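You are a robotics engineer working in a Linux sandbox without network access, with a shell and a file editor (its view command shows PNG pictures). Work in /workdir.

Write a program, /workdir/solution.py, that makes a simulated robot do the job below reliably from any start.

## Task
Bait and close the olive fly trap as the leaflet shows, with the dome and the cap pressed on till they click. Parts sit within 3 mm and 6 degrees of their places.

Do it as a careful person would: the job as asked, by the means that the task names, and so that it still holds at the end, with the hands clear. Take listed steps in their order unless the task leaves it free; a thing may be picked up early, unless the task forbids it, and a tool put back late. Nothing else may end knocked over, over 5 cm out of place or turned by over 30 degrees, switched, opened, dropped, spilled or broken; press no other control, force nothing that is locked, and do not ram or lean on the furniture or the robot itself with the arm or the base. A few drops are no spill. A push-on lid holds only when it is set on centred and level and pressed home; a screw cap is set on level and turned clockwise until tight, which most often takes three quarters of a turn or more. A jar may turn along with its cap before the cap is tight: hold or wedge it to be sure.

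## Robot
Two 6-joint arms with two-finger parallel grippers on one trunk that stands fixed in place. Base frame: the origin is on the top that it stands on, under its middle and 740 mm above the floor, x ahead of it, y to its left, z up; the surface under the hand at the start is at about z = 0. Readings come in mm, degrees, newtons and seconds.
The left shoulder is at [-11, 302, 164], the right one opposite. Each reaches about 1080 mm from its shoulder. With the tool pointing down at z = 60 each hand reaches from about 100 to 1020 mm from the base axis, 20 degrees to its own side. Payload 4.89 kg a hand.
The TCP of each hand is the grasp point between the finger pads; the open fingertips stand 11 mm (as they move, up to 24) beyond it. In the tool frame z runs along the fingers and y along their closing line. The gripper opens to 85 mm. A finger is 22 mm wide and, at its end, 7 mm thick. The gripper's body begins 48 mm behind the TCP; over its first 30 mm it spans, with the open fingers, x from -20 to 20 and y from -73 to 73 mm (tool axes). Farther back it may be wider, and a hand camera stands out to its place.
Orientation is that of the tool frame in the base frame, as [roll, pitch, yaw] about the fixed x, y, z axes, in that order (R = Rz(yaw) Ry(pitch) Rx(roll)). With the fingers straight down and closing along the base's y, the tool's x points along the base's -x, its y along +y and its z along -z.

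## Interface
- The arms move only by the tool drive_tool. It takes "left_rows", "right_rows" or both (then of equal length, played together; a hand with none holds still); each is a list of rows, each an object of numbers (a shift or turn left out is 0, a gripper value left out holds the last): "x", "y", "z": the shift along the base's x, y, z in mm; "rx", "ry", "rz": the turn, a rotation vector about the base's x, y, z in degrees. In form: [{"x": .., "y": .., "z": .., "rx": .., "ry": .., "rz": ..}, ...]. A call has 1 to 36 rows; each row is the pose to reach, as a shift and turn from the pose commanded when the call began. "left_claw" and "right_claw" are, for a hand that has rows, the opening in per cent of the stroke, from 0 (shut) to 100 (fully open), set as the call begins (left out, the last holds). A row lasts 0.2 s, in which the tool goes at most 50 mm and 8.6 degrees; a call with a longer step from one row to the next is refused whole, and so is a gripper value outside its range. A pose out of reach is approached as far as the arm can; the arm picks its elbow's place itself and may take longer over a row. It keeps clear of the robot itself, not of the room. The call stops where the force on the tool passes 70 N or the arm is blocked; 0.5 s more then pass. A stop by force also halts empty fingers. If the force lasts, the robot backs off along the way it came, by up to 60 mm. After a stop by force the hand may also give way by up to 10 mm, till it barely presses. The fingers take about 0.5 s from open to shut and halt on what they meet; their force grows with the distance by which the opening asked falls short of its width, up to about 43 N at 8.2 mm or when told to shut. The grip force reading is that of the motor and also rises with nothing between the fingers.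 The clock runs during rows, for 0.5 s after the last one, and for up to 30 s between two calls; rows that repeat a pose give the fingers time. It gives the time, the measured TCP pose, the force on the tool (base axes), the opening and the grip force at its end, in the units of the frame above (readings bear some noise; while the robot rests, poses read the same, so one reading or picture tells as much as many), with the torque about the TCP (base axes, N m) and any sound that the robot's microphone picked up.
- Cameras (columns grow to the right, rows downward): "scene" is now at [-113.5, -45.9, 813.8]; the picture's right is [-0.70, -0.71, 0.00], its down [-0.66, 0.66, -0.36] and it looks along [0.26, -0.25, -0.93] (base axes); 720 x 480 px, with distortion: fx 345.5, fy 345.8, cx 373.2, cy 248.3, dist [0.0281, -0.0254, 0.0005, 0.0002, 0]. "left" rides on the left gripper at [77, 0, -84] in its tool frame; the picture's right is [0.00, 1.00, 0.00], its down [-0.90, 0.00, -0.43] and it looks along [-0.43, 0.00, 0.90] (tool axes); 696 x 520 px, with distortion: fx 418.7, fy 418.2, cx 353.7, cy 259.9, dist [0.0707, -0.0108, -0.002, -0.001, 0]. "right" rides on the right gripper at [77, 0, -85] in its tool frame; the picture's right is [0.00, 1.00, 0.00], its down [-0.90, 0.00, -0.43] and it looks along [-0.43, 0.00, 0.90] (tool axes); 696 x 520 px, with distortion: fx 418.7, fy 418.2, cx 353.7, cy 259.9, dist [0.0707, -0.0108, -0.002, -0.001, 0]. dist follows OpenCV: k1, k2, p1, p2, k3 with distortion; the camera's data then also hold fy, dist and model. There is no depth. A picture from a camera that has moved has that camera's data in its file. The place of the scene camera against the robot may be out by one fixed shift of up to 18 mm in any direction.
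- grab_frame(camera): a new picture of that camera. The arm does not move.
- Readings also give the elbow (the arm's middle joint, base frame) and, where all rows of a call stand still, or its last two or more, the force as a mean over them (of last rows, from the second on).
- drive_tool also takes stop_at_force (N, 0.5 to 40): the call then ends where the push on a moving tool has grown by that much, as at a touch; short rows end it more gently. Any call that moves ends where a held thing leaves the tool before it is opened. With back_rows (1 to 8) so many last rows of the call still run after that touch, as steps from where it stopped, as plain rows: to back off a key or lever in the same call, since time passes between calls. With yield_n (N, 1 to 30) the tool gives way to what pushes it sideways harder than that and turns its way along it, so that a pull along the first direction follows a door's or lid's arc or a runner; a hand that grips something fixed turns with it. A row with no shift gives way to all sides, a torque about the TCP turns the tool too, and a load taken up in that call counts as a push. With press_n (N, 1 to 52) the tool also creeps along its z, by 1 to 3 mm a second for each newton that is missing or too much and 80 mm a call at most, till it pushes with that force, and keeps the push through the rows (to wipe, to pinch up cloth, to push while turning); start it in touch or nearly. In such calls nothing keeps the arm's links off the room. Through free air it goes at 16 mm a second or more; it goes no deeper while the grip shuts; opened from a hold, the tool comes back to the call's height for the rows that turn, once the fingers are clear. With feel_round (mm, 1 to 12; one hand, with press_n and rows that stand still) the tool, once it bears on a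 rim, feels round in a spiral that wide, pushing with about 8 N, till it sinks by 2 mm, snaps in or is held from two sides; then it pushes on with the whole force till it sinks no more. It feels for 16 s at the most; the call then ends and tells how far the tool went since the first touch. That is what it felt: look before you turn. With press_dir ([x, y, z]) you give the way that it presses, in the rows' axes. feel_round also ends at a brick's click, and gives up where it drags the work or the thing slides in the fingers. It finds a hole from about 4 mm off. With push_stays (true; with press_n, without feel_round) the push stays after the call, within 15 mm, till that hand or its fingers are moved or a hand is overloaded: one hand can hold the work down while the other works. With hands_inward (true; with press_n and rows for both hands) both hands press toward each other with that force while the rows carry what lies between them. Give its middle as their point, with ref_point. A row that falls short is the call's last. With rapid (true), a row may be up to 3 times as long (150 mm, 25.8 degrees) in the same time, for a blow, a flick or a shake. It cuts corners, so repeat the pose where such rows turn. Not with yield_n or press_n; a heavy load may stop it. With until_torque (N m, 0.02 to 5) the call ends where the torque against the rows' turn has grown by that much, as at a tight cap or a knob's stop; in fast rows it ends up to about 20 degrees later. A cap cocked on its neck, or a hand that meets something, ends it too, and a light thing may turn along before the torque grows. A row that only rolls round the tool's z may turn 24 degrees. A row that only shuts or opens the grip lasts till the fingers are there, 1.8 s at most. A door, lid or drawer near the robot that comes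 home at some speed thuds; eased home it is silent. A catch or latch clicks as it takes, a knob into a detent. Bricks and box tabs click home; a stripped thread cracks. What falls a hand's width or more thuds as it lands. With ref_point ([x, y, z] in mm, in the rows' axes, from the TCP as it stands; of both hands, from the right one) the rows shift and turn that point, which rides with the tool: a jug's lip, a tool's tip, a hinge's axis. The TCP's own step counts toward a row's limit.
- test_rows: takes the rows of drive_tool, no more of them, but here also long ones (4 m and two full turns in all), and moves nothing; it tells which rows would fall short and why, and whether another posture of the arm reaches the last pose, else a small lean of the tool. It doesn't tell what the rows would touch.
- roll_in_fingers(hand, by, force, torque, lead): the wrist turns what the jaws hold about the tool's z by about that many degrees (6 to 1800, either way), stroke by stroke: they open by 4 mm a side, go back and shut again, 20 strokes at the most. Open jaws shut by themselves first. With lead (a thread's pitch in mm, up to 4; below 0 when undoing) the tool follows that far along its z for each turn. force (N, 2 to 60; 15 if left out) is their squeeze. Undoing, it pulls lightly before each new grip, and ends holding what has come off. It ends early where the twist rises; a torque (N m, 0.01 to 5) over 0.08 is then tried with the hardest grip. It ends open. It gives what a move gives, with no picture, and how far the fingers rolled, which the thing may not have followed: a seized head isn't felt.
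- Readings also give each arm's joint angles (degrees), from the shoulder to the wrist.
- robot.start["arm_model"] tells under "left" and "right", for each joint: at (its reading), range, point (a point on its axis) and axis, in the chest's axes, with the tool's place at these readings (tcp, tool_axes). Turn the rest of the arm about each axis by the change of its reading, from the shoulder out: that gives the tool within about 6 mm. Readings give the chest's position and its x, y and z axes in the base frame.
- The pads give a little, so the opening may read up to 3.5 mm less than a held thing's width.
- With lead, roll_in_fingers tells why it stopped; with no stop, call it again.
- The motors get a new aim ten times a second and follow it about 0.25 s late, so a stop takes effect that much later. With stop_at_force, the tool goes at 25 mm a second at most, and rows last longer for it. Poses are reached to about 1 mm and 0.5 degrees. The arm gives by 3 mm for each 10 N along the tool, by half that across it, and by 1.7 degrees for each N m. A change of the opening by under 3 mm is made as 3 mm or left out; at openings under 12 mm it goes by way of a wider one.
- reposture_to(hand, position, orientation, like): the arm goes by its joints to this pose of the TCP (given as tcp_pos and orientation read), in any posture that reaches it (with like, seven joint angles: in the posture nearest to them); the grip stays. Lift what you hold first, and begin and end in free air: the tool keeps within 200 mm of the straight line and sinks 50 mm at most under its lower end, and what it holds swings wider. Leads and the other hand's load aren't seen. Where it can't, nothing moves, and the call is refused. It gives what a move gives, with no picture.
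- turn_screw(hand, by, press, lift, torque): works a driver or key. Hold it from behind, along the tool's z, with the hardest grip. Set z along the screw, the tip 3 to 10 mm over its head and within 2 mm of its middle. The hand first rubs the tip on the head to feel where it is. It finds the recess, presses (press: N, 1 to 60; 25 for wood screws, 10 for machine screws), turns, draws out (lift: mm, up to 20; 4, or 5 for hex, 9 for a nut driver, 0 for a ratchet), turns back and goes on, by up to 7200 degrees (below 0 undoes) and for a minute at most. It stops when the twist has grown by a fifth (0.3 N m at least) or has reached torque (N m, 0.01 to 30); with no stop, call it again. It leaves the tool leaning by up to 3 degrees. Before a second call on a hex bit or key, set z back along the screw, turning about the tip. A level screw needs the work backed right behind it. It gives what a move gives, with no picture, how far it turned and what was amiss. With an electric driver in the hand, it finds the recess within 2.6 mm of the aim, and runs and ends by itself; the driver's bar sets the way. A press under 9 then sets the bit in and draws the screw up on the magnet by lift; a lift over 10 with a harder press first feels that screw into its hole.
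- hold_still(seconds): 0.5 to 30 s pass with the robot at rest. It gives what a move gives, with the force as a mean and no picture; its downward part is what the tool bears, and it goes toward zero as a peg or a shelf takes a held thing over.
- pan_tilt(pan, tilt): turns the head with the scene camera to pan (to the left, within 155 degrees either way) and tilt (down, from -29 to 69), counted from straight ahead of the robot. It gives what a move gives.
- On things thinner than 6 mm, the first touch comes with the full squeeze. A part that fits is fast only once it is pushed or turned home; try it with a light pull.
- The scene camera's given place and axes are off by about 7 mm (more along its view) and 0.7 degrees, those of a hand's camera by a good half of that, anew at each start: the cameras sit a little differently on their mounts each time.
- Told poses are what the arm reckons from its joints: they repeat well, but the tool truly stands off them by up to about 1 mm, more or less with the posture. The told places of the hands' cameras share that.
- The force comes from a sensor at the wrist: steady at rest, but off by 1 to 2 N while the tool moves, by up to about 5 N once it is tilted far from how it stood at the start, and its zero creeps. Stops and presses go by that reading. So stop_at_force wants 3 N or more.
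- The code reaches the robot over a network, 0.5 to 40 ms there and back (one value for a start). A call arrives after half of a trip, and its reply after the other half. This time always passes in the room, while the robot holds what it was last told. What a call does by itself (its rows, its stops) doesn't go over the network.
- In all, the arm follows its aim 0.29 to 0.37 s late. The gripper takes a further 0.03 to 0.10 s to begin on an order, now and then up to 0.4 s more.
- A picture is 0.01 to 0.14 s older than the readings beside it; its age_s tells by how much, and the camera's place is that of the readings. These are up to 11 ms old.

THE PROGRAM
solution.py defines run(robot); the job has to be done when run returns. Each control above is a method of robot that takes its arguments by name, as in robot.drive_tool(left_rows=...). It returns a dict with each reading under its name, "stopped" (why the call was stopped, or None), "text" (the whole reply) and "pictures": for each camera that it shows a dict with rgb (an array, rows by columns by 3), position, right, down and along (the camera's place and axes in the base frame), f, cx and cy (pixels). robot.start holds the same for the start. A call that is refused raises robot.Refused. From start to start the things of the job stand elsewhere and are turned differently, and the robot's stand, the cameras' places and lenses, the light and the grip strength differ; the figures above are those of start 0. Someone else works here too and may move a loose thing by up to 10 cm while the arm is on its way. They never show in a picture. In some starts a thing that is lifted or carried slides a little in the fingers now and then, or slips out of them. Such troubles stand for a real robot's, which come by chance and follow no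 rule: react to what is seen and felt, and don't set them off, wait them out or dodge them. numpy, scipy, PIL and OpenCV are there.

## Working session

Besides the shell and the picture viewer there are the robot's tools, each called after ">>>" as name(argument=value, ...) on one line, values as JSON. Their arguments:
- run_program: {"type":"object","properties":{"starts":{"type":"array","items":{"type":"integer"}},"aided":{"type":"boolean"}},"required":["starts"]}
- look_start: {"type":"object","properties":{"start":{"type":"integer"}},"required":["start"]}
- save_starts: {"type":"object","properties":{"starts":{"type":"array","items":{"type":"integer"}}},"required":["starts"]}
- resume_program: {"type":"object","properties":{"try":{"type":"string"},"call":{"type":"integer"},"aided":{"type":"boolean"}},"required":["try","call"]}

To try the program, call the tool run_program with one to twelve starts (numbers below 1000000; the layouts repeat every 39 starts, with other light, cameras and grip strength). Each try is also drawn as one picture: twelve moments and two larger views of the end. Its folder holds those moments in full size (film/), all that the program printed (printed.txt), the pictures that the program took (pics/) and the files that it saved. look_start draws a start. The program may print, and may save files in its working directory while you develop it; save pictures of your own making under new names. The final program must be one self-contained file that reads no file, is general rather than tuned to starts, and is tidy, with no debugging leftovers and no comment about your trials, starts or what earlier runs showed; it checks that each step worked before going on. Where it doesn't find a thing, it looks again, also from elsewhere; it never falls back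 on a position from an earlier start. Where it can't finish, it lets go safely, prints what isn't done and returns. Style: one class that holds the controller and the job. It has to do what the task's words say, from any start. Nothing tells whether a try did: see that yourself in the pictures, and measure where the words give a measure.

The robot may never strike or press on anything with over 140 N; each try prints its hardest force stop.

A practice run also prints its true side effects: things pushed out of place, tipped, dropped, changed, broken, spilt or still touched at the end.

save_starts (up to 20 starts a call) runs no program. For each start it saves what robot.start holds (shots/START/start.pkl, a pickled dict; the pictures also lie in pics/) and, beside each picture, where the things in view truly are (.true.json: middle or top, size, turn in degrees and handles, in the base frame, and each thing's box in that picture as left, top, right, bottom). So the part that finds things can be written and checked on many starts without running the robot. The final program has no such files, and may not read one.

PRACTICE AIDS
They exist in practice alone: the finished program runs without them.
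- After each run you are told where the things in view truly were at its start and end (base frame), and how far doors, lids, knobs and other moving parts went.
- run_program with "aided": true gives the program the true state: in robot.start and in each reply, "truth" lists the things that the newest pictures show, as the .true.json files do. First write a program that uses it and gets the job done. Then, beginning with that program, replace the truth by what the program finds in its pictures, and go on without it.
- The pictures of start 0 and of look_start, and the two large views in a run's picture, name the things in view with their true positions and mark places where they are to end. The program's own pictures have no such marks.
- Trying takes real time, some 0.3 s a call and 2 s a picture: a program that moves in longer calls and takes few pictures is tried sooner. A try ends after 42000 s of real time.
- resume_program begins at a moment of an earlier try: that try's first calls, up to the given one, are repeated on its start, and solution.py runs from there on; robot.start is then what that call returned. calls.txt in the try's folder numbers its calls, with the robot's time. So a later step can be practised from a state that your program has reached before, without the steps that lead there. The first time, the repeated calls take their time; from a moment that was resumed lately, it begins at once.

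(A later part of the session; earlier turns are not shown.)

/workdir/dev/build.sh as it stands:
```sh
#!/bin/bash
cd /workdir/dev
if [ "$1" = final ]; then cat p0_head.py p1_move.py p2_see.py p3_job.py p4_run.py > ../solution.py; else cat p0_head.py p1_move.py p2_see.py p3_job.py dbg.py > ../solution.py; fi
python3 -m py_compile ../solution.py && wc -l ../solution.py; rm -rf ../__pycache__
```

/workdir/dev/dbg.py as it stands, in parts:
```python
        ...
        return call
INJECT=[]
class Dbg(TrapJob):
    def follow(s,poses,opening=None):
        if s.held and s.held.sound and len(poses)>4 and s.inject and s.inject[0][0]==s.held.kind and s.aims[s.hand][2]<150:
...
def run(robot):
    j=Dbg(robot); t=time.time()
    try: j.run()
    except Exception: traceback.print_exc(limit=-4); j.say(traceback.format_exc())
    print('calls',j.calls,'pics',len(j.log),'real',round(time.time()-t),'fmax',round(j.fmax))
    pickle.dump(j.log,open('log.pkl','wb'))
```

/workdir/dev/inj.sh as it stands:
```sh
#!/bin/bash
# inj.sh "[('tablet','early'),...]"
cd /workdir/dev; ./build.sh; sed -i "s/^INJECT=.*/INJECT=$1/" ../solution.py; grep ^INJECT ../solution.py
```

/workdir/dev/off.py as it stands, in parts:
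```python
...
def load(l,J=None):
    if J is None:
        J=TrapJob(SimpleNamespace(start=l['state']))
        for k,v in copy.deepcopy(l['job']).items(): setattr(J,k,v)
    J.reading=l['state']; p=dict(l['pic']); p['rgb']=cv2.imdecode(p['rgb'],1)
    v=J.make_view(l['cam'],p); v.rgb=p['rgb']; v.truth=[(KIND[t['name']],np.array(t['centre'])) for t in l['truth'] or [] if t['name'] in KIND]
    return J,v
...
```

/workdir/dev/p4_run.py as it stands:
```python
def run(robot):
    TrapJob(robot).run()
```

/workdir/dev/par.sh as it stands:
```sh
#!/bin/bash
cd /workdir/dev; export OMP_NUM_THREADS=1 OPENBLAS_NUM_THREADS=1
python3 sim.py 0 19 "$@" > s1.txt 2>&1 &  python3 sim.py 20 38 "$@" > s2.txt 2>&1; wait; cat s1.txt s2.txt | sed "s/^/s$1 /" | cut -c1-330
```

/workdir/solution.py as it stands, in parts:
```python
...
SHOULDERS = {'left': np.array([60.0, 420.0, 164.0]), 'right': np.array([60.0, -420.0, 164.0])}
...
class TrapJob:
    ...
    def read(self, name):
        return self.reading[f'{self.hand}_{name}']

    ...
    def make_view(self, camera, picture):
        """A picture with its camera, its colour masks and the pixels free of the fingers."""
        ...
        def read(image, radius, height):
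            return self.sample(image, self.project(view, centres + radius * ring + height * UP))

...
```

```bash
cd /workdir; grep -n "stock\|LOOK" runs/024_start19/dbg.txt | head -40 | cut -c1-250; echo; grep -n "stock" runs/024_start38/dbg.txt | sed -n 18,30p | cut -c1-200
```

```text
3:LOOK 0 scene #4 bowl[234,-225,22] tablet[397,-154,11] tablet[358,-327,11] basket[91,-95,19] lure[370,-104,22] dome[415,-519,48] cap[539,-314,29]
4:   stock bowl(234,-233)~32 dome(415,-527)~32 lure(370,-108)~34 tablet(398,-160)~36 basket(87,-101)~38 cap(539,-320)~41 tablet(359,-335)~42
9:LOOK 1 scene #10 bowl[234,-225,22] tablet[397,-154,11] tablet[358,-327,11] basket[91,-95,19] lure[370,-104,22] dome[415,-519,48] cap[539,-314,29]
10:   stock bowl(234,-233)~32 dome(415,-527)~33 lure(369,-108)~34 tablet(397,-160)~37 basket(87,-101)~37 tablet(358,-335)~42 cap(539,-320)~42
11:LOOK 2 left #11 bowl[234,-225,22] tablet[397,-154,11] tablet[358,-327,11] basket[91,-95,19] lure[370,-104,22] dome[415,-519,48] cap[539,-314,29]
12:   stock bowl(233,-231)~25 tablet(396,-160)~25 lure(369,-109)~25 tablet(356,-335)~26 dome(412,-528)~28 cap(538,-322)~30 basket(87,-101)~38
14:LOOK 3 scene #15 bowl[234,-225,22] tablet[397,-154,11] tablet[358,-327,11] basket[91,-95,19] lure[370,-104,22] dome[415,-519,48] cap[539,-314,29]
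15:   stock bowl(233,-231)~25 tablet(396,-160)~26 lure(369,-109)~26 tablet(356,-335)~27 dome(412,-528)~29 cap(538,-322)~31 basket(87,-101)~38
16:LOOK 4 right #16 bowl[234,-225,22] tablet[397,-154,11] tablet[358,-327,11] basket[91,-95,19] lure[370,-104,22] dome[415,-519,48] cap[539,-314,29]
17:   stock bowl(233,-231)~25 tablet(396,-151)~18 dome(412,-515)~18 cap(537,-312)~19 lure(369,-109)~27 tablet(356,-335)~28 basket(87,-101)~39
19:LOOK 5 scene #20 bowl[234,-225,22] tablet[397,-154,11] tablet[358,-327,11] basket[91,-95,19] lure[370,-104,22] dome[415,-519,48] cap[539,-314,29]
20:   stock bowl(233,-231)~25 tablet(396,-151)~19 dome(412,-515)~19 cap(537,-312)~20 lure(369,-109)~28 tablet(356,-335)~29 basket(87,-101)~37
21:LOOK 6 right #21 bowl[234,-225,22] tablet[397,-154,11] tablet[358,-327,11] basket[91,-95,19] lure[370,-104,22] dome[415,-519,48] cap[539,-314,29]
22:   stock bowl(233,-231)~25 dome(415,-515)~18 tablet(396,-151)~20 cap(537,-312)~21 lure(369,-109)~29 tablet(356,-335)~30 basket(87,-101)~38
24:LOOK 7 scene #25 bowl[234,-225,22] tablet[397,-154,11] tablet[358,-327,11] tablet[162,-379,11] basket[91,-95,19] lure[370,-104,22] dome[415,-519,48] cap[539,-314,29]
25:   stock bowl(233,-231)~25 dome(415,-515)~19 tablet(396,-151)~21 cap(537,-312)~22 lure(369,-109)~30 tablet(356,-335)~31 tablet(159,-387)~31 basket(87,-101)~39
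26:LOOK 8 right #26 bowl[234,-225,22] tablet[397,-154,11] tablet[358,-327,11] tablet[162,-379,11] basket[91,-95,19] lure[370,-104,22] dome[415,-519,48] cap[539,-314,29]
27:   stock bowl(233,-231)~25 dome(415,-515)~20 tablet(396,-151)~22 cap(537,-312)~23 lure(369,-109)~31 tablet(356,-335)~32 tablet(159,-387)~32 basket(87,-101)~40
29:LOOK 9 scene #28 bowl[234,-225,22] tablet[397,-154,11] tablet[358,-327,11] tablet[162,-379,11] basket[91,-95,19] lure[370,-104,22] dome[415,-519,48] cap[539,-314,29]
30:   stock bowl(233,-231)~25 dome(415,-515)~21 tablet(396,-151)~23 cap(537,-312)~24 lure(369,-109)~32 tablet(159,-387)~33 tablet(356,-335)~33 basket(87,-101)~38
35:LOOK 10 right #32 bowl[234,-225,22] tablet[397,-154,11] tablet[358,-327,11] tablet[162,-379,11] basket[91,-95,19] lure[370,-104,22] dome[415,-519,48] cap[539,-314,29]
36:   stock bowl(234,-225)~9 tablet(163,-376)~10 tablet(355,-325)~12 lure(369,-105)~12 tablet(563,-145)~20 dome(415,-515)~22 tablet(396,-151)~24 cap(537,-312)~25 basket(87,-101)~39
38:LOOK 11 right #35 bowl[234,-225,22] tablet[397,-154,11] tablet[358,-327,11] tablet[162,-379,11] basket[91,-95,19] lure[370,-104,22] dome[415,-519,48] cap[539,-314,29]
40:LOOK 12 right #38 bowl[234,-225,22] tablet[397,-154,11] tablet[358,-327,11] tablet[162,-379,11] basket[91,-95,19] lure[370,-104,22] dome[415,-519,48] cap[539,-314,29]
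42:LOOK 13 right #41 bowl[234,-225,22] tablet[397,-154,11] tablet[358,-327,11] tablet[162,-379,11] basket[91,-95,19] lure[370,-104,22] dome[415,-519,48] cap[539,-314,29]
51:LOOK 14 scene #43 bowl[234,-225,22] tablet[397,-154,11] tablet[358,-327,11] tablet[162,-379,11] basket[91,-95,19] lure[370,-104,22] dome[415,-519,48] cap[539,-314,29]
52:   stock bowl(234,-226)~1 tablet(163,-376)~11 tablet(355,-325)~13 lure(369,-105)~13 tablet(563,-145)~21 dome(415,-515)~23 tablet(396,-151)~25 cap(537,-312)~26 basket(87,-94)~38
56:LOOK 15 right #46 bowl[234,-225,22] tablet[397,-154,11] tablet[358,-327,11] tablet[162,-379,11] basket[91,-95,19] lure[370,-104,22] dome[415,-519,48] cap[539,-314,29]
57:   stock bowl(234,-226)~1 tablet(359,-328)~9 tablet(163,-376)~12 lure(369,-105)~14 tablet(563,-145)~22 dome(415,-515)~24 tablet(396,-151)~26 cap(537,-312)~27 basket(87,-94)~39
60:LOOK 16 right #49 bowl[234,-225,22] tablet[397,-154,11] tablet[358,-327,11] tablet[162,-379,11] basket[91,-95,19] lure[370,-104,22] dome[415,-519,48] cap[539,-314,29]
61:   stock bowl(234,-226)~1 tablet(359,-328)~2 tablet(163,-376)~13 lure(369,-105)~15 tablet(563,-145)~23 dome(415,-515)~25 tablet(396,-151)~27 cap(537,-312)~28 basket(87,-94)~40
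70:LOOK 17 right #56 bowl[234,-225,22] tablet[397,-154,11] tablet[274,-205,81] tablet[162,-379,11] basket[91,-95,19] lure[370,-104,22] dome[415,-519,48] cap[539,-314,29]
78:LOOK 18 right #59 bowl[234,-225,22] tablet[397,-154,11] tablet[273,-205,31] tablet[162,-379,11] basket[91,-95,19] lure[370,-104,22] dome[415,-519,48] cap[539,-314,29]
98:LOOK 19 right #72 bowl[234,-225,22] tablet[397,-154,11] tablet[273,-205,15] tablet[162,-379,11] basket[91,-95,19] lure[370,-104,22] dome[415,-519,48] cap[539,-314,29]
106:LOOK 20 scene #74 bowl[234,-225,22] tablet[397,-154,11] tablet[273,-205,15] tablet[162,-379,11] basket[91,-95,19] lure[370,-104,22] dome[415,-519,48] cap[539,-314,29]
107:   stock bowl(234,-226)~1 tablet(163,-376)~14 lure(369,-105)~16 tablet(563,-145)~24 dome(415,-515)~26 tablet(396,-151)~28 cap(537,-312)~29 basket(87,-94)~38
111:LOOK 21 right #77 bowl[234,-225,22] tablet[397,-154,11] tablet[273,-205,15] tablet[162,-379,11] basket[91,-95,19] lure[370,-104,22] dome[415,-519,48] cap[539,-314,29]
112:   stock bowl(234,-226)~1 tablet(398,-154)~9 lure(371,-104)~9 tablet(163,-376)~15 tablet(563,-145)~25 dome(415,-515)~27 cap(537,-312)~30 basket(87,-94)~39
115:LOOK 22 right #80 bowl[234,-225,22] tablet[397,-154,11] tablet[273,-205,15] tablet[162,-379,11] basket[91,-95,19] lure[370,-104,22] dome[415,-519,48] cap[539,-314,29]
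116:   stock bowl(234,-226)~1 tablet(398,-154)~2 lure(371,-104)~10 tablet(163,-376)~16 tablet(563,-145)~26 dome(415,-515)~28 cap(537,-312)~31 basket(87,-94)~40

72:   stock bowl(208,-244)~1 tablet(140,-116)~2 tablet(229,-401)~14 dome(409,-281)~31 tablet(316,-17)~37 basket(133,-36)~39 cap(268,-531)~42 lure(331,-460)~45
118:   stock bowl(208,-244)~1 tablet(229,-401)~15 dome(409,-281)~32 basket(133,-36)~37 tablet(316,-17)~38 cap(268,-531)~43 lure(331,-460)~46
126:   stock bowl(208,-244)~1 dome(411,-286)~12 lure(320,-452)~13 tablet(229,-401)~16 basket(133,-36)~38 tablet(316,-17)~39 cap(268,-531)~44
142:   stock bowl(208,-245)~1 dome(411,-286)~13 lure(320,-452)~14 tablet(229,-401)~17 basket(133,-36)~37 tablet(315,-18)~38 cap(268,-531)~45
147:   stock bowl(208,-245)~1 tablet(316,-21)~9 dome(411,-286)~14 lure(320,-452)~15 tablet(229,-401)~18 basket(133,-36)~38 cap(268,-531)~46
151:   stock bowl(208,-245)~1 tablet(316,-22)~2 dome(411,-286)~15 lure(320,-452)~16 tablet(229,-401)~19 basket(133,-36)~39 cap(268,-531)~47
192:   stock bowl(208,-245)~1 dome(411,-286)~16 lure(320,-452)~17 tablet(229,-401)~20 basket(133,-36)~37 cap(268,-531)~48
204:   stock bowl(208,-245)~1 tablet(234,-400)~10 lure(317,-449)~10 basket(245,-510)~15 dome(411,-286)~17 basket(133,-36)~38 cap(268,-531)~49
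208:   stock bowl(208,-245)~1 tablet(234,-400)~2 lure(317,-449)~8 basket(245,-510)~16 dome(411,-286)~18 basket(133,-36)~39 cap(268,-531)~50
248:   stock bowl(209,-245)~1 lure(317,-449)~9 basket(245,-510)~17 dome(411,-286)~19 basket(133,-36)~39 cap(268,-531)~51
255:   stock bowl(209,-245)~1 lure(317,-449)~9 cap(254,-519)~10 dome(411,-286)~20 basket(133,-36)~40
259:   stock bowl(209,-245)~1 lure(317,-449)~2 cap(254,-519)~11 dome(411,-286)~21 basket(133,-36)~41
282:   stock bowl(209,-245)~1 lure(340,-150)~11 cap(254,-519)~12 dome(411,-286)~22 basket(133,-36)~37
```

```bash
cd /workdir/dev; time ./par.sh 0
```

```text
s0 1 OK  Rt Rt Lt Lc15>0 Ld Lb Ll Lc rows 797 m10  2s []
s0 2 OK  Rt Rt Rt Rd Rb Rl Rc15>0 Lc rows 735 m6  2s []
s0 13 OK  Rt Rt Lt Rc0>0 Ld Lb Ll Lc rows 903 m5  2s []
s0 19 OK  Rt Rt Rt-30>0 Lt Rd Rb Rl Rc rows 812 m1  3s []
s0 20 OK  Lt Lt Lt Ld15>0 Lc15>0 Ld Lb Ll Lc rows 851 m7  3s []
s0 24 OK  Lt Lt Lt Rd0>0 Ld Lb Ll Lc rows 1052 m4  3s []
s0 25 OK  Rt Lt Rt0>0 Lt Rl0>0 Ld Lb Ll Lc rows 1030 m2  3s []
s0 27 OK  Lt Lt Lt Rb0>0 Rc15>0 Ld Lb Ll Lc rows 958 m3  3s []
s0 32 OK  Rt Rt Lt Rc0>0 Ld Lb Ll Lc rows 865 m6  3s []
s0 38 OK  Rt Lt Lt Ll-15>0 Rc15>0 Ld Lb Ll Lc rows 1026 m6  3s []
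real	0m34.896s
user	1m4.104s
sys	0m0.343s
```

```bash
cd /workdir; cat dev/off.py; grep -n "LOOK\|INJECTED\|!!" runs/028_start341/dbg.txt | cut -c1-140 | sed -n '60,100p'; echo; grep -n "LOOK\|INJECTED\|!!" runs/028_start345/dbg.txt | cut -c1-140 | sed -n '55,90p'
```

```text
import sys,pickle,time,copy
src=''.join(open(f'/workdir/dev/{f}.py').read() for f in ('p0_head','p1_move','p2_see','p3_job'))
exec(compile(src,'sol','exec'))
np.set_printoptions(precision=2,suppress=True,linewidth=200)
KIND={'fly trap bowl':'bowl','bait tablet':'tablet','lure basket':'basket','scent lure':'lure','clear trap dome':'dome','hanger cap':'cap'}
def log(run):
    import glob
    return pickle.load(open(glob.glob(f'/workdir/runs/{run}*/log.pkl' if 'start' not in run else f'/workdir/runs/{run}/log.pkl')[0],'rb'))
def load(l,J=None):
    if J is None:
        J=TrapJob(SimpleNamespace(start=l['state']))
        for k,v in copy.deepcopy(l['job']).items(): setattr(J,k,v)
    J.reading=l['state']; p=dict(l['pic']); p['rgb']=cv2.imdecode(p['rgb'],1)
    v=J.make_view(l['cam'],p); v.rgb=p['rgb']; v.truth=[(KIND[t['name']],np.array(t['centre'])) for t in l['truth'] or [] if t['name'] in KIND]
    return J,v
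def overlay(J,v,parts,size=480,others=()):
    pts=np.concatenate([J.silhouette(v,p) for p in parts]); c=(pts.min(0)+pts.max(0))/2; h=(pts.max(0)-pts.min(0)).max()/2+10; s=size/2/h
    M=np.array([[s,0,size/2-s*c[0]],[0,s,size/2-s*c[1]]]); im=cv2.warpAffine(np.ascontiguousarray(v.rgb[:,:,::-1]),M,(size,size),flags=cv2.INTER_CUBIC)
    im=(255*(im/255.)**.7).astype(np.uint8)
    for p in parts:
        t=J.trace(v,p,1,[o for o in others if o is not p]); uv=J.project(v,p.foot+t.local@upright_to(p.axis).T)
        for q,m,w in zip(uv,((uv-t.pixels)*t.normals).sum(1),t.weight):
            cv2.circle(im,tuple(((q-c)*s+size/2).round().astype(int)),1,(255,0,0) if abs(m)<1.2 and w>.2 else (255,0,255),-1)
    return im
def sheet(ims,cols):
    while len(ims)%cols: ims.append(ims[0]*0)
    cv2.imwrite('/workdir/dev/sheet.jpg',np.vstack([np.hstack(ims[i:i+cols]) for i in range(0,len(ims),cols)]),[1,90])
if __name__=='__main__':
    # off.py cols scale run:i,j run:k ...
    ims=[]; sc=float(sys.argv[2])
    for a in sys.argv[3:]:
        r,idx=a.split(':'); L=log(r)
        for i in map(int,idx.split(',')):
            im=cv2.resize(np.ascontiguousarray(cv2.imdecode(L[i]['pic']['rgb'],1)[:,:,::-1]),(int(696*sc),int(520*sc)),interpolation=cv2.INTER_AREA)
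            cv2.putText(im,f'{r[-7:]}:{i}',(5,16),0,.5,(255,0,255),2); ims.append(im)
    sheet(ims,int(sys.argv[1]))
349:LOOK 51 left #221 bowl[260,-180,22] tablet[290,-147,15] tablet[217,-171,15] tablet[274,-221,15] basket[412,-156,19] lure[372,-118,22] do
353:LOOK 52 left #224 bowl[260,-180,22] tablet[290,-147,15] tablet[217,-171,15] tablet[274,-221,15] basket[412,-156,19] lure[372,-118,22] do
389:LOOK 53 left #231 bowl[260,-180,22] tablet[290,-147,15] tablet[217,-171,15] tablet[274,-221,15] basket[412,-156,19] lure[372,-118,22] do
394: !! seat the dome slipped out of the fingers
395: !! advance the dome slipped out of the fingers
398:LOOK 54 left #236 bowl[260,-179,22] tablet[290,-146,15] tablet[217,-171,15] tablet[274,-221,15] basket[412,-156,19] lure[372,-118,22] do
400:LOOK 55 scene #238 bowl[260,-179,22] tablet[290,-146,15] tablet[217,-171,15] tablet[274,-221,15] basket[412,-156,19] lure[372,-118,22] d
406:LOOK 56 left #241 bowl[260,-179,22] tablet[290,-146,15] tablet[217,-171,15] tablet[274,-221,15] basket[412,-156,19] lure[372,-118,22] do
472:LOOK 57 scene #246 bowl[260,-179,22] tablet[290,-146,15] tablet[217,-171,15] tablet[274,-221,15] basket[412,-156,19] lure[372,-118,22] d
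474:LOOK 58 left #247 bowl[260,-179,22] tablet[290,-146,15] tablet[217,-171,15] tablet[274,-221,15] basket[412,-156,19] lure[372,-118,22] do
479:LOOK 59 scene #253 bowl[260,-179,22] tablet[290,-146,15] tablet[217,-171,15] tablet[274,-221,15] basket[412,-156,19] lure[372,-118,22] d
481:LOOK 60 right #254 bowl[260,-179,22] tablet[290,-146,15] tablet[217,-171,15] tablet[274,-221,15] basket[412,-156,19] lure[372,-118,22] d
484:LOOK 61 scene #258 bowl[260,-179,22] tablet[290,-146,15] tablet[217,-171,15] tablet[274,-221,15] basket[412,-156,19] lure[372,-118,22] d
486:LOOK 62 right #259 bowl[260,-179,22] tablet[290,-146,15] tablet[217,-171,15] tablet[274,-221,15] basket[412,-156,19] lure[372,-118,22] d
489:LOOK 63 scene #263 bowl[260,-179,22] tablet[290,-146,15] tablet[217,-171,15] tablet[274,-221,15] basket[412,-156,19] lure[372,-118,22] d
491:LOOK 64 right #264 bowl[260,-179,22] tablet[290,-146,15] tablet[217,-171,15] tablet[274,-221,15] basket[412,-156,19] lure[372,-118,22] d
494:LOOK 65 scene #268 bowl[260,-179,22] tablet[290,-146,15] tablet[217,-171,15] tablet[274,-221,15] basket[412,-156,19] lure[372,-118,22] d
496:LOOK 66 right #269 bowl[260,-179,22] tablet[290,-146,15] tablet[217,-171,15] tablet[274,-221,15] basket[412,-156,19] lure[372,-118,22] d
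499:LOOK 67 scene #273 bowl[260,-179,22] tablet[290,-146,15] tablet[217,-171,15] tablet[274,-221,15] basket[412,-156,19] lure[372,-118,22] d
501:LOOK 68 right #274 bowl[260,-179,22] tablet[290,-146,15] tablet[217,-171,15] tablet[274,-221,15] basket[412,-156,19] lure[372,-118,22] d
503:LOOK 69 scene #276 bowl[260,-179,22] tablet[290,-146,15] tablet[217,-171,15] tablet[274,-221,15] basket[412,-156,19] lure[372,-118,22] d
505:LOOK 70 scene #278 bowl[260,-179,22] tablet[290,-146,15] tablet[217,-171,15] tablet[274,-221,15] basket[412,-156,19] lure[372,-118,22] d
507: !! search the dome is not in sight
508: !! advance the dome is not in sight
511:LOOK 71 left #281 bowl[260,-179,22] tablet[290,-146,15] tablet[217,-171,15] tablet[274,-221,15] basket[412,-156,19] lure[372,-118,22] do
513:LOOK 72 scene #283 bowl[260,-179,22] tablet[290,-146,15] tablet[217,-171,15] tablet[274,-221,15] basket[412,-156,19] lure[372,-118,22] d
519:LOOK 73 left #286 bowl[260,-179,22] tablet[290,-146,15] tablet[217,-171,15] tablet[274,-221,15] basket[412,-156,19] lure[372,-118,22] do
584:LOOK 74 scene #290 bowl[260,-179,22] tablet[290,-146,15] tablet[217,-171,15] tablet[274,-221,15] basket[412,-156,19] lure[372,-118,22] d
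586:LOOK 75 left #291 bowl[260,-179,22] tablet[290,-146,15] tablet[217,-171,15] tablet[274,-221,15] basket[412,-156,19] lure[372,-118,22] do
591:LOOK 76 scene #297 bowl[260,-179,22] tablet[290,-146,15] tablet[217,-171,15] tablet[274,-221,15] basket[412,-156,19] lure[372,-118,22] d
593:LOOK 77 right #298 bowl[260,-179,22] tablet[290,-146,15] tablet[217,-171,15] tablet[274,-221,15] basket[412,-156,19] lure[372,-118,22] d
596:LOOK 78 scene #302 bowl[260,-179,22] tablet[290,-146,15] tablet[217,-171,15] tablet[274,-221,15] basket[412,-156,19] lure[372,-118,22] d
598:LOOK 79 right #303 bowl[260,-179,22] tablet[290,-146,15] tablet[217,-171,15] tablet[274,-221,15] basket[412,-156,19] lure[372,-118,22] d
601:LOOK 80 scene #307 bowl[260,-179,22] tablet[290,-146,15] tablet[217,-171,15] tablet[274,-221,15] basket[412,-156,19] lure[372,-118,22] d
603:LOOK 81 right #308 bowl[260,-179,22] tablet[290,-146,15] tablet[217,-171,15] tablet[274,-221,15] basket[412,-156,19] lure[372,-118,22] d
606:LOOK 82 scene #312 bowl[260,-179,22] tablet[290,-146,15] tablet[217,-171,15] tablet[274,-221,15] basket[412,-156,19] lure[372,-118,22] d
608:LOOK 83 right #313 bowl[260,-179,22] tablet[290,-146,15] tablet[217,-171,15] tablet[274,-221,15] basket[412,-156,19] lure[372,-118,22] d
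611:LOOK 84 scene #317 bowl[260,-179,22] tablet[290,-146,15] tablet[217,-171,15] tablet[274,-221,15] basket[412,-156,19] lure[372,-118,22] d
613:LOOK 85 right #318 bowl[260,-179,22] tablet[290,-146,15] tablet[217,-171,15] tablet[274,-221,15] basket[412,-156,19] lure[372,-118,22] d
615:LOOK 86 scene #320 bowl[260,-179,22] tablet[290,-146,15] tablet[217,-171,15] tablet[274,-221,15] basket[412,-156,19] lure[372,-118,22] d
617:LOOK 87 scene #322 bowl[260,-179,22] tablet[290,-146,15] tablet[217,-171,15] tablet[274,-221,15] basket[412,-156,19] lure[372,-118,22] d

335: !! advance no hand can get at the dome
338:LOOK 46 right #215 bowl[262,-234,22] tablet[247,-193,15] tablet[306,-242,15] tablet[234,-268,15] basket[189,-104,19] lure[321,-327,22] d
340:LOOK 47 scene #217 bowl[262,-234,22] tablet[247,-193,15] tablet[306,-242,15] tablet[234,-268,15] basket[189,-104,19] lure[321,-327,22] d
343:LOOK 48 scene #219 bowl[262,-234,22] tablet[247,-193,15] tablet[306,-242,15] tablet[234,-268,15] basket[189,-104,19] lure[321,-327,22] d
347: !! shove no hand can get at the dome
348: !! bring no hand can get at the dome
349: !! advance no hand can get at the dome
352:LOOK 49 right #222 bowl[262,-234,22] tablet[247,-193,15] tablet[306,-242,15] tablet[234,-268,15] basket[189,-104,19] lure[321,-327,22] d
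354:LOOK 50 scene #224 bowl[262,-234,22] tablet[247,-193,15] tablet[306,-242,15] tablet[234,-268,15] basket[189,-104,19] lure[321,-327,22] d
357:LOOK 51 scene #226 bowl[262,-234,22] tablet[247,-193,15] tablet[306,-242,15] tablet[234,-268,15] basket[189,-104,19] lure[321,-327,22] d
361: !! shove no hand can get at the dome
362: !! bring no hand can get at the dome
363: !! advance no hand can get at the dome
366:LOOK 52 right #229 bowl[262,-234,22] tablet[247,-193,15] tablet[306,-242,15] tablet[234,-268,15] basket[189,-104,19] lure[321,-327,22] d
368:LOOK 53 scene #231 bowl[262,-234,22] tablet[247,-193,15] tablet[306,-242,15] tablet[234,-268,15] basket[189,-104,19] lure[321,-327,22] d
371:LOOK 54 scene #233 bowl[262,-234,22] tablet[247,-193,15] tablet[306,-242,15] tablet[234,-268,15] basket[189,-104,19] lure[321,-327,22] d
375: !! shove no hand can get at the dome
376: !! bring no hand can get at the dome
377: !! advance no hand can get at the dome
380:LOOK 55 right #236 bowl[262,-234,22] tablet[247,-193,15] tablet[306,-242,15] tablet[234,-268,15] basket[189,-104,19] lure[321,-327,22] d
382:LOOK 56 scene #238 bowl[262,-234,22] tablet[247,-193,15] tablet[306,-242,15] tablet[234,-268,15] basket[189,-104,19] lure[321,-327,22] d
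385:LOOK 57 scene #240 bowl[262,-234,22] tablet[247,-193,15] tablet[306,-242,15] tablet[234,-268,15] basket[189,-104,19] lure[321,-327,22] d
389: !! shove no hand can get at the dome
390: !! bring no hand can get at the dome
391: !! advance no hand can get at the dome
394:LOOK 58 right #243 bowl[262,-234,22] tablet[247,-193,15] tablet[306,-242,15] tablet[234,-268,15] basket[189,-104,19] lure[321,-327,22] d
396:LOOK 59 scene #245 bowl[262,-234,22] tablet[247,-193,15] tablet[306,-242,15] tablet[234,-268,15] basket[189,-104,19] lure[321,-327,22] d
399:LOOK 60 scene #247 bowl[262,-234,22] tablet[247,-193,15] tablet[306,-242,15] tablet[234,-268,15] basket[189,-104,19] lure[321,-327,22] d
403: !! shove no hand can get at the dome
404: !! bring no hand can get at the dome
405: !! advance no hand can get at the dome
408:LOOK 61 right #250 bowl[262,-234,22] tablet[247,-193,15] tablet[306,-242,15] tablet[234,-268,15] basket[189,-104,19] lure[321,-327,22] d
410:LOOK 62 scene #252 bowl[262,-234,22] tablet[247,-193,15] tablet[306,-242,15] tablet[234,-268,15] basket[189,-104,19] lure[321,-327,22] d
413:LOOK 63 scene #254 bowl[262,-234,22] tablet[247,-193,15] tablet[306,-242,15] tablet[234,-268,15] basket[189,-104,19] lure[321,-327,22] d
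417: !! shove no hand can get at the dome
418: !! bring no hand can get at the dome
```

```bash
cd /workdir; grep -n "LOOK\|INJECTED\|!!" runs/028_start345/dbg.txt | cut -c1-60 | sed -n '44,56p'; sed -n '236,239p' runs/028_start341/calls.txt | cut -c1-200; sed -n '206,211p' runs/028_start345/calls.txt | cut -c1-200
cd dev; python3 - <<'EOF'
s=open('dbg.py').read()
s=s.replace("INJECT=[]\n","INJECT=[]\nRESUME=None\n")
s=s.replace("""    j=Dbg(robot); t=time.time()
""","""    j=Dbg(robot); t=time.time()
    if RESUME:
        L=pickle.load(open(f'/workdir/runs/{RESUME[0]}/log.pkl','rb'))
        p=dict(L[0]['pic']); p['rgb']=cv2.imdecode(p['rgb'],1); j.overview=j.make_view('scene',p)
        for k,x in L[RESUME[1]]['job'].items(): setattr(j,k,x)
        j.calibrated={h for h in SHOULDERS if j.mounts[h].any()}; j.mislaid=True
        hand=j.hand; real=j.survey
        def skip(kinds): j.survey=real; j.hand=hand
        j.survey=skip
""")
open('dbg.py','w').write(s)
EOF
./build.sh; sed -i "s/^RESUME=.*/RESUME=('028_start341',54)/" ../solution.py
```

```text
296:LOOK 40 scene #188 bowl[263,-235,22] tablet[247,-194,15]
304:LOOK 41 right #195 bowl[263,-235,22] tablet[247,-194,15]
308:LOOK 42 right #198 bowl[263,-235,22] tablet[247,-194,15]
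319:INJECTED DROP dome early 6 13
320: !! seat INJECTED dome early
321: !! advance INJECTED dome early
324:LOOK 43 right #208 bowl[262,-234,22] tablet[247,-193,15]
326:LOOK 44 scene #210 bowl[262,-234,22] tablet[247,-193,15]
329:LOOK 45 scene #212 bowl[262,-234,22] tablet[247,-193,15]
333: !! shove no hand can get at the dome
334: !! bring no hand can get at the dome
335: !! advance no hand can get at the dome
338:LOOK 46 right #215 bowl[262,-234,22] tablet[247,-193,15]
236 277.6 s grab_frame
237 279.3 s pan_tilt
238 279.4 s grab_frame
239 280.1 s test_rows
206 257.6 s test_rows
207 259.6 s drive_tool
208 259.6 s grab_frame
209 261.0 s pan_tilt
210 261.0 s grab_frame
211 263.0 s pan_tilt
1626 ../solution.py
```

>>> resume_program(try="028_start341", call=235, aided=true)

```text
start 341: the program ran to its end; ended at 475 s after 168 calls; force stops 0; side effects: none; picture: runs/029_start341/film.png
truly, at the start (base frame, mm): fly trap bowl middle [260.0, -180.0, 22.0], turned 138.0 degrees; bait tablet middle [408.0, -272.0, 11.0], turned 139.0 degrees; bait tablet middle [279.0, 4.0, 11.0], turned 14.0 degrees; bait tablet middle [156.0, -140.0, 11.0], turned 43.0 degrees; lure basket middle [412.0, -156.0, 19.0], turned -39.0 degrees; scent lure middle [372.0, -118.0, 22.0], turned -28.0 degrees; clear trap dome middle [354.0, -393.0, 48.0], turned -134.0 degrees; hanger cap middle [605.0, -454.0, 29.0], turned 57.0 degrees; leaflet middle [492.0, 7.0, 133.0], turned -44.0 degrees; taped carton of refills middle [806.0, -269.0, 55.0], turned -50.0 degrees
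truly, at the end (base frame, mm): fly trap bowl middle [260.0, -178.0, 22.0], turned 138.0 degrees; bait tablet middle [290.0, -145.0, 15.0], turned 128.0 degrees; bait tablet middle [217.0, -170.0, 15.0], turned 1.0 degrees; bait tablet middle [274.0, -220.0, 15.0], turned 74.0 degrees; lure basket middle [260.0, -178.0, 118.0], turned -35.0 degrees; scent lure middle [261.0, -178.0, 125.0], turned -24.0 degrees; clear trap dome middle [260.0, -178.0, 82.0], turned -99.0 degrees; hanger cap middle [260.0, -178.0, 147.0], turned 138.0 degrees
Setback: the cap slipped out of the fingers.
The trap is baited and closed.
calls 168 pics 24 real 259 fmax 33
```

```bash
cd /workdir; dev/ev.sh 029 2>/dev/null | cut -c1-400; cat dev/ev.sh; cd dev; ./build.sh; sed -i "s/^RESUME=.*/RESUME=('028_start345',43)/" ../solution.py
```

```text
#!/bin/bash
# ev.sh run from-pattern lines: compact event view
awk -v p="$2" '$0~p{f=1} f' /workdir/runs/$1/dbg.txt | grep -vE "${4:-^   stock|^LOOK|^   fit|^  #}" | grep -vE "^ !! advance|^ADVANCE|^MAKE_ROOM" | head -$3 | cut -c1-${5:-170}
1626 ../solution.py
```

>>> resume_program(try="028_start345", call=207, aided=true)

```text
start 345: the program ran to its end; ended at 434 s after 150 calls; force stops 0; side effects: none; picture: runs/030_start345/film.png
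truly, at the start (base frame, mm): fly trap bowl middle [262.0, -235.0, 22.0], turned -39.0 degrees; bait tablet middle [347.0, -47.0, 11.0], turned 172.0 degrees; bait tablet middle [143.0, -196.0, 11.0], turned -150.0 degrees; bait tablet middle [22.0, -210.0, 11.0], turned -83.0 degrees; lure basket middle [189.0, -104.0, 19.0], turned 93.0 degrees; scent lure middle [348.0, -354.0, 22.0], turned -34.0 degrees; clear trap dome middle [317.0, -491.0, 48.0], turned -17.0 degrees; hanger cap middle [443.0, -207.0, 29.0], turned -22.0 degrees; leaflet middle [512.0, 16.0, 133.0], turned -36.0 degrees
truly, at the end (base frame, mm): fly trap bowl middle [263.0, -232.0, 22.0], turned -39.0 degrees; bait tablet middle [247.0, -190.0, 15.0], turned 137.0 degrees; bait tablet middle [235.0, -265.0, 15.0], turned 102.0 degrees; clear trap dome middle [263.0, -232.0, 82.0], turned 40.0 degrees; hanger cap middle [263.0, -232.0, 147.0], turned -42.0 degrees
Setback: the dome does not rest as it seemed to.
The trap is baited and closed.
calls 150 pics 23 real 274 fmax 23
```

```bash
cd /workdir/dev; ./inj.sh "[(k,'late') for k in ('tablet','dome','basket','lure','cap')]"
```

```text
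1626 ../solution.py
INJECT=[(k,'late') for k in ('tablet','dome','basket','lure','cap')]
```

>>> run_program(starts=[351,352,354,356,357,358,360,361], aided=true)

```text
start 351: the program ran to its end; ended at 684 s after 558 calls; force stops 0; side effects: none; picture: runs/031_start351/film.png
truly, at the start (base frame, mm): fly trap bowl middle [334.0, -50.0, 22.0], turned 142.0 degrees; bait tablet middle [253.0, -178.0, 11.0], turned 36.0 degrees; bait tablet middle [143.0, -243.0, 11.0], turned 36.0 degrees; lure basket middle [182.0, 41.0, 19.0], turned 4.0 degrees; scent lure middle [409.0, -154.0, 22.0], turned -167.0 degrees; clear trap dome middle [278.0, -382.0, 48.0], turned 21.0 degrees; hanger cap middle [320.0, -224.0, 29.0], turned -138.0 degrees; taped carton of refills middle [806.0, -269.0, 55.0], turned -50.0 degrees; leaflet middle [488.0, 72.0, 133.0], turned -45.0 degrees
truly, at the end (base frame, mm): fly trap bowl middle [161.0, -148.0, 22.0], turned 133.0 degrees; bait tablet middle [190.0, -119.0, 18.0], turned 47.0 degrees; bait tablet middle [143.0, -243.0, 11.0], turned 36.0 degrees; bait tablet middle [176.0, -306.0, 11.0], turned 170.0 degrees; lure basket middle [182.0, 41.0, 19.0], turned 4.0 degrees; scent lure middle [409.0, -154.0, 22.0], turned -167.0 degrees; clear trap dome middle [278.0, -382.0, 48.0], turned 21.0 degrees; hanger cap middle [320.0, -224.0, 29.0], turned -138.0 degrees
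Setback: INJECTED tablet late.
Setback: the tablet does not rest as it seemed to.
Setback: the views of the bowl do not agree.
Setback: the views of the bowl do not agree.
Setback: the views of the bowl do not agree.
Setback: the views of the bowl do not agree.
Setback: the views of the bowl do not agree.
Setback: the views of the bowl do not agree.
Setback: the views of the bowl do not agree.
Setback: the views of the bowl do not agree.
Setback: the views of the bowl do not agree.
Setback: the views of the bowl do not agree.
Setback: the views of the bowl do not agree.
Setback: the views of the bowl do not agree.
Setback: the views of the bowl do not agree.
Setback: the views of the bowl do not agree.
Setback: the views of the bowl do not agree.
Setback: the views of the bowl do not agree.
Setback: the views of the bowl do not agree.
Setback: the views of the bowl do not agree.
Setback: the views of the bowl do not agree.
Setback: the views of the bowl do not agree.
Setback: the views of the bowl do not agree.
Setback: the views of the bowl do not agree.
Setback: the views of the bowl do not agree.
Not done: tablet, tablet, tablet, dome, basket, lure, cap.
calls 558 pics 181 real 848 fmax 3

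start 352: the program ran to its end; ended at 685 s after 556 calls; force stops 0; side effects: none; picture: runs/031_start352/film.png
truly, at the start (base frame, mm): fly trap bowl middle [272.0, -279.0, 22.0], turned -80.0 degrees; bait tablet middle [341.0, -85.0, 11.0], turned 168.0 degrees; bait tablet middle [118.0, -126.0, 11.0], turned 131.0 degrees; bait tablet middle [141.0, -169.0, 11.0], turned 11.0 degrees; lure basket middle [186.0, -43.0, 19.0], turned 110.0 degrees; scent lure middle [363.0, -194.0, 22.0], turned 5.0 degrees; clear trap dome middle [500.0, -229.0, 48.0], turned -73.0 degrees; hanger cap middle [435.0, -409.0, 29.0], turned -172.0 degrees; leaflet middle [542.0, 41.0, 133.0], turned -46.0 degrees
truly, at the end (base frame, mm): fly trap bowl middle [278.0, -276.0, 22.0], turned -80.0 degrees; bait tablet middle [293.0, -234.0, 15.0], turned 97.0 degrees; lure basket middle [278.0, -276.0, 118.0], turned 98.0 degrees; clear trap dome middle [278.0, -276.0, 82.0], turned -67.0 degrees; hanger cap middle [278.0, -276.0, 147.0], turned -139.0 degrees
Setback: INJECTED tablet late.
Setback: the tablet slipped out of the fingers.
Setback: the tablet slipped out of the fingers.
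Setback: INJECTED dome late.
Setback: INJECTED basket late.
Setback: the basket does not rest as it seemed to.
Setback: INJECTED lure late.
Setback: INJECTED cap late.
The trap is baited and closed.
calls 556 pics 109 real 879 fmax 27

start 354: the program ran to its end; ended at 403 s after 423 calls; force stops 0; side effects: none; picture: runs/031_start354/film.png
truly, at the start (base frame, mm): fly trap bowl middle [153.0, 30.0, 22.0], turned -101.0 degrees; bait tablet middle [359.0, 159.0, 11.0], turned -39.0 degrees; bait tablet middle [308.0, 60.0, 11.0], turned 122.0 degrees; bait tablet middle [368.0, 291.0, 11.0], turned -122.0 degrees; lure basket middle [318.0, 232.0, 19.0], turned 44.0 degrees; scent lure middle [340.0, -74.0, 22.0], turned 109.0 degrees; clear trap dome middle [142.0, -185.0, 48.0], turned 105.0 degrees; hanger cap middle [379.0, -292.0, 29.0], turned -53.0 degrees; leaflet middle [656.0, -24.0, 133.0], turned -91.0 degrees; coil of garden wire middle [630.0, 400.0, 10.0], turned -90.0 degrees; taped carton of refills middle [630.0, -410.0, 55.0], turned -95.0 degrees
truly, at the end (base frame, mm): fly trap bowl middle [213.0, -44.0, 22.0], turned -101.0 degrees; bait tablet middle [169.0, -36.0, 15.0], turned 176.0 degrees; bait tablet middle [228.0, -86.0, 15.0], turned 66.0 degrees; bait tablet middle [242.0, -11.0, 15.0], turned -103.0 degrees; lure basket middle [318.0, 232.0, 19.0], turned 44.0 degrees; scent lure middle [358.0, -65.0, 22.0], turned 107.0 degrees; clear trap dome middle [248.0, -98.0, 73.0], turned 137.0 degrees; hanger cap middle [379.0, -292.0, 29.0], turned -53.0 degrees; taped carton of refills middle [630.0, -410.0, 55.0], turned -95.0 degrees
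Setback: the views of the bowl do not agree.
Setback: INJECTED tablet late.
Setback: INJECTED dome late.
Setback: the dome is no longer there.
Setback: the dome is no longer there.
Setback: the dome is no longer there.
Setback: the dome is no longer there.
Setback: the dome is no longer there.
Setback: the dome is no longer there.
Setback: the dome is no longer there.
Setback: the dome is no longer there.
Setback: the dome is no longer there.
Setback: the dome is no longer there.
Setback: the dome is no longer there.
Setback: the dome is no longer there.
Setback: the dome is no longer there.
Setback: the dome is no longer there.
Setback: the dome is no longer there.
Setback: the dome is no longer there.
Setback: the dome is no longer there.
Setback: the dome is no longer there.
Setback: the dome is no longer there.
Setback: the dome is no longer there.
Setback: the dome is no longer there.
Setback: the dome is no longer there.
Not done: dome, basket, lure, cap.
calls 423 pics 135 real 575 fmax 6

start 356: the program ran to its end; ended at 531 s after 448 calls; force stops 0; side effects: none; picture: runs/031_start356/film.png
truly, at the start (base frame, mm): fly trap bowl middle [243.0, 108.0, 22.0], turned 177.0 degrees; bait tablet middle [247.0, -18.0, 11.0], turned 135.0 degrees; bait tablet middle [224.0, -188.0, 11.0], turned 81.0 degrees; bait tablet middle [322.0, -215.0, 11.0], turned -56.0 degrees; lure basket middle [376.0, -177.0, 19.0], turned 1.0 degrees; scent lure middle [210.0, -296.0, 22.0], turned -83.0 degrees; clear trap dome middle [344.0, -473.0, 48.0], turned -90.0 degrees; hanger cap middle [443.0, -328.0, 29.0], turned 17.0 degrees; taped carton of refills middle [630.0, -610.0, 55.0], turned -95.0 degrees; leaflet middle [658.0,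 -194.0, 133.0], turned -88.0 degrees; coil of garden wire middle [630.0, 200.0, 10.0], turned -90.0 degrees
truly, at the end (base frame, mm): fly trap bowl middle [240.0, 111.0, 22.0], turned 176.0 degrees; bait tablet middle [200.0, 91.0, 15.0], turned -54.0 degrees; bait tablet middle [243.0, 155.0, 15.0], turned 107.0 degrees; bait tablet middle [276.0, 86.0, 15.0], turned -150.0 degrees; clear trap dome middle [240.0, 111.0, 82.0], turned -106.0 degrees; hanger cap middle [240.0, 111.0, 147.0], turned 117.0 degrees; leaflet middle [658.0, -194.0, 133.0], turned -88.0 degrees
Setback: INJECTED tablet late.
Setback: the tablet does not rest as it seemed to.
Setback: INJECTED dome late.
Setback: INJECTED basket late.
Setback: INJECTED lure late.
Setback: there is no clear way for the arm.
Setback: INJECTED cap late.
The trap is baited and closed.
calls 448 pics 90 real 674 fmax 18

start 357: the program ran to its end; ended at 685 s after 643 calls; force stops 0; side effects: none; picture: runs/031_start357/film.png
truly, at the start (base frame, mm): fly trap bowl middle [190.0, 85.0, 22.0], turned -95.0 degrees; bait tablet middle [273.0, 199.0, 11.0], turned -52.0 degrees; bait tablet middle [326.0, 225.0, 11.0], turned 92.0 degrees; bait tablet middle [78.0, 108.0, 11.0], turned 15.0 degrees; lure basket middle [299.0, 314.0, 19.0], turned 75.0 degrees; scent lure middle [196.0, -53.0, 22.0], turned 112.0 degrees; clear trap dome middle [139.0, -160.0, 48.0], turned -10.0 degrees; hanger cap middle [293.0, -214.0, 29.0], turned 100.0 degrees; coil of garden wire middle [630.0, 500.0, 10.0], turned -90.0 degrees; leaflet middle [628.0, 122.0, 133.0], turned -84.0 degrees
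truly, at the end (base frame, mm): fly trap bowl middle [191.0, 84.0, 22.0], turned -95.0 degrees; bait tablet middle [148.0, 87.0, 15.0], turned 37.0 degrees; bait tablet middle [217.0, 120.0, 15.0], turned 101.0 degrees; bait tablet middle [210.0, 44.0, 15.0], turned -6.0 degrees; lure basket middle [192.0, 83.0, 118.0], turned 70.0 degrees; scent lure middle [130.0, 27.0, 10.0], turned -112.0 degrees; clear trap dome middle [191.0, 84.0, 82.0], turned -84.0 degrees; hanger cap middle [293.0, -214.0, 29.0], turned 100.0 degrees
Setback: INJECTED tablet late.
Setback: INJECTED dome late.
Setback: INJECTED basket late.
Setback: the lure is not in sight.
Setback: INJECTED lure late.
Setback: no hand can get at the lure.
Setback: no hand can get at the lure.
Setback: no hand can get at the lure.
Setback: no hand can get at the lure.
Setback: no hand can get at the lure.
Setback: no hand can get at the lure.
Setback: no hand can get at the lure.
Setback: no hand can get at the lure.
Setback: no hand can get at the lure.
Setback: no hand can get at the lure.
Setback: no hand can get at the lure.
Setback: no hand can get at the lure.
Setback: no hand can get at the lure.
Setback: no hand can get at the lure.
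Setback: no hand can get at the lure.
Setback: no hand can get at the lure.
Setback: no hand can get at the lure.
Setback: no hand can get at the lure.
Setback: no hand can get at the lure.
Setback: no hand can get at the lure.
Not done: lure, cap.
calls 643 pics 196 real 900 fmax 20

start 358: the program ran to its end; ended at 733 s after 654 calls; force stops 0; side effects: none; picture: runs/031_start358/film.png
truly, at the start (base frame, mm): fly trap bowl middle [454.0, -215.0, 22.0], turned 78.0 degrees; bait tablet middle [301.0, -124.0, 11.0], turned -174.0 degrees; bait tablet middle [337.0, 158.0, 11.0], turned 15.0 degrees; bait tablet middle [203.0, -213.0, 11.0], turned 169.0 degrees; lure basket middle [269.0, -40.0, 19.0], turned -178.0 degrees; scent lure middle [246.0, -161.0, 22.0], turned 94.0 degrees; hanger cap middle [446.0, -402.0, 29.0], turned 90.0 degrees; taped carton of refills middle [630.0, -510.0, 55.0], turned -95.0 degrees; leaflet middle [657.0, -115.0, 133.0], turned -87.0 degrees; coil of garden wire middle [630.0, 300.0, 10.0], turned -90.0 degrees
truly, at the end (base frame, mm): fly trap bowl middle [456.0, -217.0, 22.0], turned 78.0 degrees; bait tablet middle [498.0, -227.0, 15.0], turned 150.0 degrees; bait tablet middle [442.0, -175.0, 15.0], turned 140.0 degrees; bait tablet middle [427.0, -250.0, 15.0], turned 120.0 degrees; lure basket middle [456.0, -216.0, 118.0], turned -95.0 degrees; scent lure middle [456.0, -216.0, 125.0], turned 135.0 degrees; clear trap dome middle [456.0, -217.0, 82.0], turned 58.0 degrees; hanger cap middle [144.0, -793.0, 1.0], turned -166.0 degrees; leaflet middle [657.0, -115.0, 133.0], turned -87.0 degrees
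Setback: the tablet slipped out of the fingers.
Setback: INJECTED dome late.
Setback: the dome does not rest as it seemed to.
Setback: INJECTED basket late.
Setback: the basket does not rest as it seemed to.
Setback: the basket slipped out of the fingers.
Setback: INJECTED lure late.
Setback: the lure does not rest as it seemed to.
Setback: INJECTED cap late.
Setback: the cap does not look as it should.
Setback: the cap does not look as it should.
Setback: the cap does not look as it should.
Setback: the cap does not look as it should.
Setback: the cap does not look as it should.
Setback: the cap does not look as it should.
Setback: the cap does not look as it should.
Setback: the cap does not look as it should.
Setback: the cap does not look as it should.
Setback: the cap does not look as it should.
Setback: the cap does not look as it should.
Setback: the cap does not look as it should.
Setback: the cap does not look as it should.
Setback: the cap does not look as it should.
Setback: the cap does not look as it should.
Setback: the cap does not look as it should.
Not done: cap.
calls 654 pics 167 real 951 fmax 34

start 360: the program ran to its end; ended at 547 s after 479 calls; force stops 0; side effects: none; picture: runs/031_start360/film.png
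truly, at the start (base frame, mm): fly trap bowl middle [267.0, -223.0, 22.0], turned -42.0 degrees; bait tablet middle [273.0, 11.0, 11.0], turned -111.0 degrees; bait tablet middle [270.0, -76.0, 11.0], turned 63.0 degrees; lure basket middle [17.0, -98.0, 19.0], turned 32.0 degrees; scent lure middle [143.0, -50.0, 22.0], turned -175.0 degrees; clear trap dome middle [375.0, -362.0, 48.0], turned -106.0 degrees; hanger cap middle [496.0, -503.0, 29.0], turned 109.0 degrees; leaflet middle [524.0, 13.0, 133.0], turned -35.0 degrees; taped carton of refills middle [806.0, -269.0, 55.0], turned -50.0 degrees
truly, at the end (base frame, mm): fly trap bowl middle [267.0, -224.0, 22.0], turned -42.0 degrees; bait tablet middle [238.0, -257.0, 15.0], turned -146.0 degrees; bait tablet middle [253.0, -183.0, 15.0], turned -107.0 degrees; bait tablet middle [310.0, -233.0, 15.0], turned -149.0 degrees; clear trap dome middle [267.0, -224.0, 82.0], turned -137.0 degrees; hanger cap middle [267.0, -224.0, 147.0], turned 77.0 degrees
Setback: INJECTED tablet late.
Setback: INJECTED dome late.
Setback: the dome does not rest as it seemed to.
Setback: INJECTED basket late.
Setback: the basket does not rest as it seemed to.
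Setback: INJECTED lure late.
Setback: there is no clear way for the arm.
Setback: INJECTED cap late.
The trap is baited and closed.
calls 479 pics 98 real 724 fmax 24

start 361: the program ran to its end; ended at 1268 s after 1040 calls; force stops 0; side effects: none; picture: runs/031_start361/film.png
truly, at the start (base frame, mm): fly trap bowl middle [229.0, -12.0, 22.0], turned 56.0 degrees; bait tablet middle [329.0, -251.0, 11.0], turned 163.0 degrees; bait tablet middle [190.0, -129.0, 11.0], turned 122.0 degrees; bait tablet middle [116.0, -223.0, 11.0], turned 121.0 degrees; lure basket middle [3.0, -129.0, 19.0], turned 40.0 degrees; scent lure middle [335.0, -194.0, 22.0], turned -10.0 degrees; clear trap dome middle [542.0, -496.0, 48.0], turned 23.0 degrees; hanger cap middle [596.0, -333.0, 29.0], turned -178.0 degrees; leaflet middle [553.0, 31.0, 133.0], turned -45.0 degrees
truly, at the end (base frame, mm): fly trap bowl middle [233.0, -10.0, 22.0], turned 56.0 degrees; bait tablet middle [269.0, -36.0, 15.0], turned 49.0 degrees; bait tablet middle [236.0, 33.0, 15.0], turned 99.0 degrees; bait tablet middle [193.0, -30.0, 15.0], turned -13.0 degrees; lure basket middle [54.0, -39.0, 18.0], turned 119.0 degrees; scent lure middle [335.0, -194.0, 22.0], turned -10.0 degrees; clear trap dome middle [233.0, -10.0, 82.0], turned 71.0 degrees; hanger cap middle [596.0, -333.0, 29.0], turned -178.0 degrees
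Setback: INJECTED tablet late.
Setback: the arm was held up on its way.
Setback: the arm was held up on its way.
Setback: no hand can get at the tablet.
Setback: the tablet is no longer there.
Setback: INJECTED dome late.
Setback: the dome does not rest as it seemed to.
Setback: the dome did not go home.
Setback: INJECTED basket late.
Setback: the basket is not in sight.
Setback: the basket is not in sight.
Setback: the basket is not in sight.
Setback: the basket is not in sight.
Setback: the basket is not in sight.
Setback: the basket is not in sight.
Setback: the basket is not in sight.
Setback: the basket is not in sight.
Setback: the basket is not in sight.
Setback: the basket is not in sight.
Setback: the basket is not in sight.
Setback: the basket is not in sight.
Setback: the basket is not in sight.
Setback: the basket is not in sight.
Setback: the basket is not in sight.
Setback: the basket is not in sight.
Not done: basket, lure, cap.
calls 1040 pics 341 real 1598 fmax 34
```

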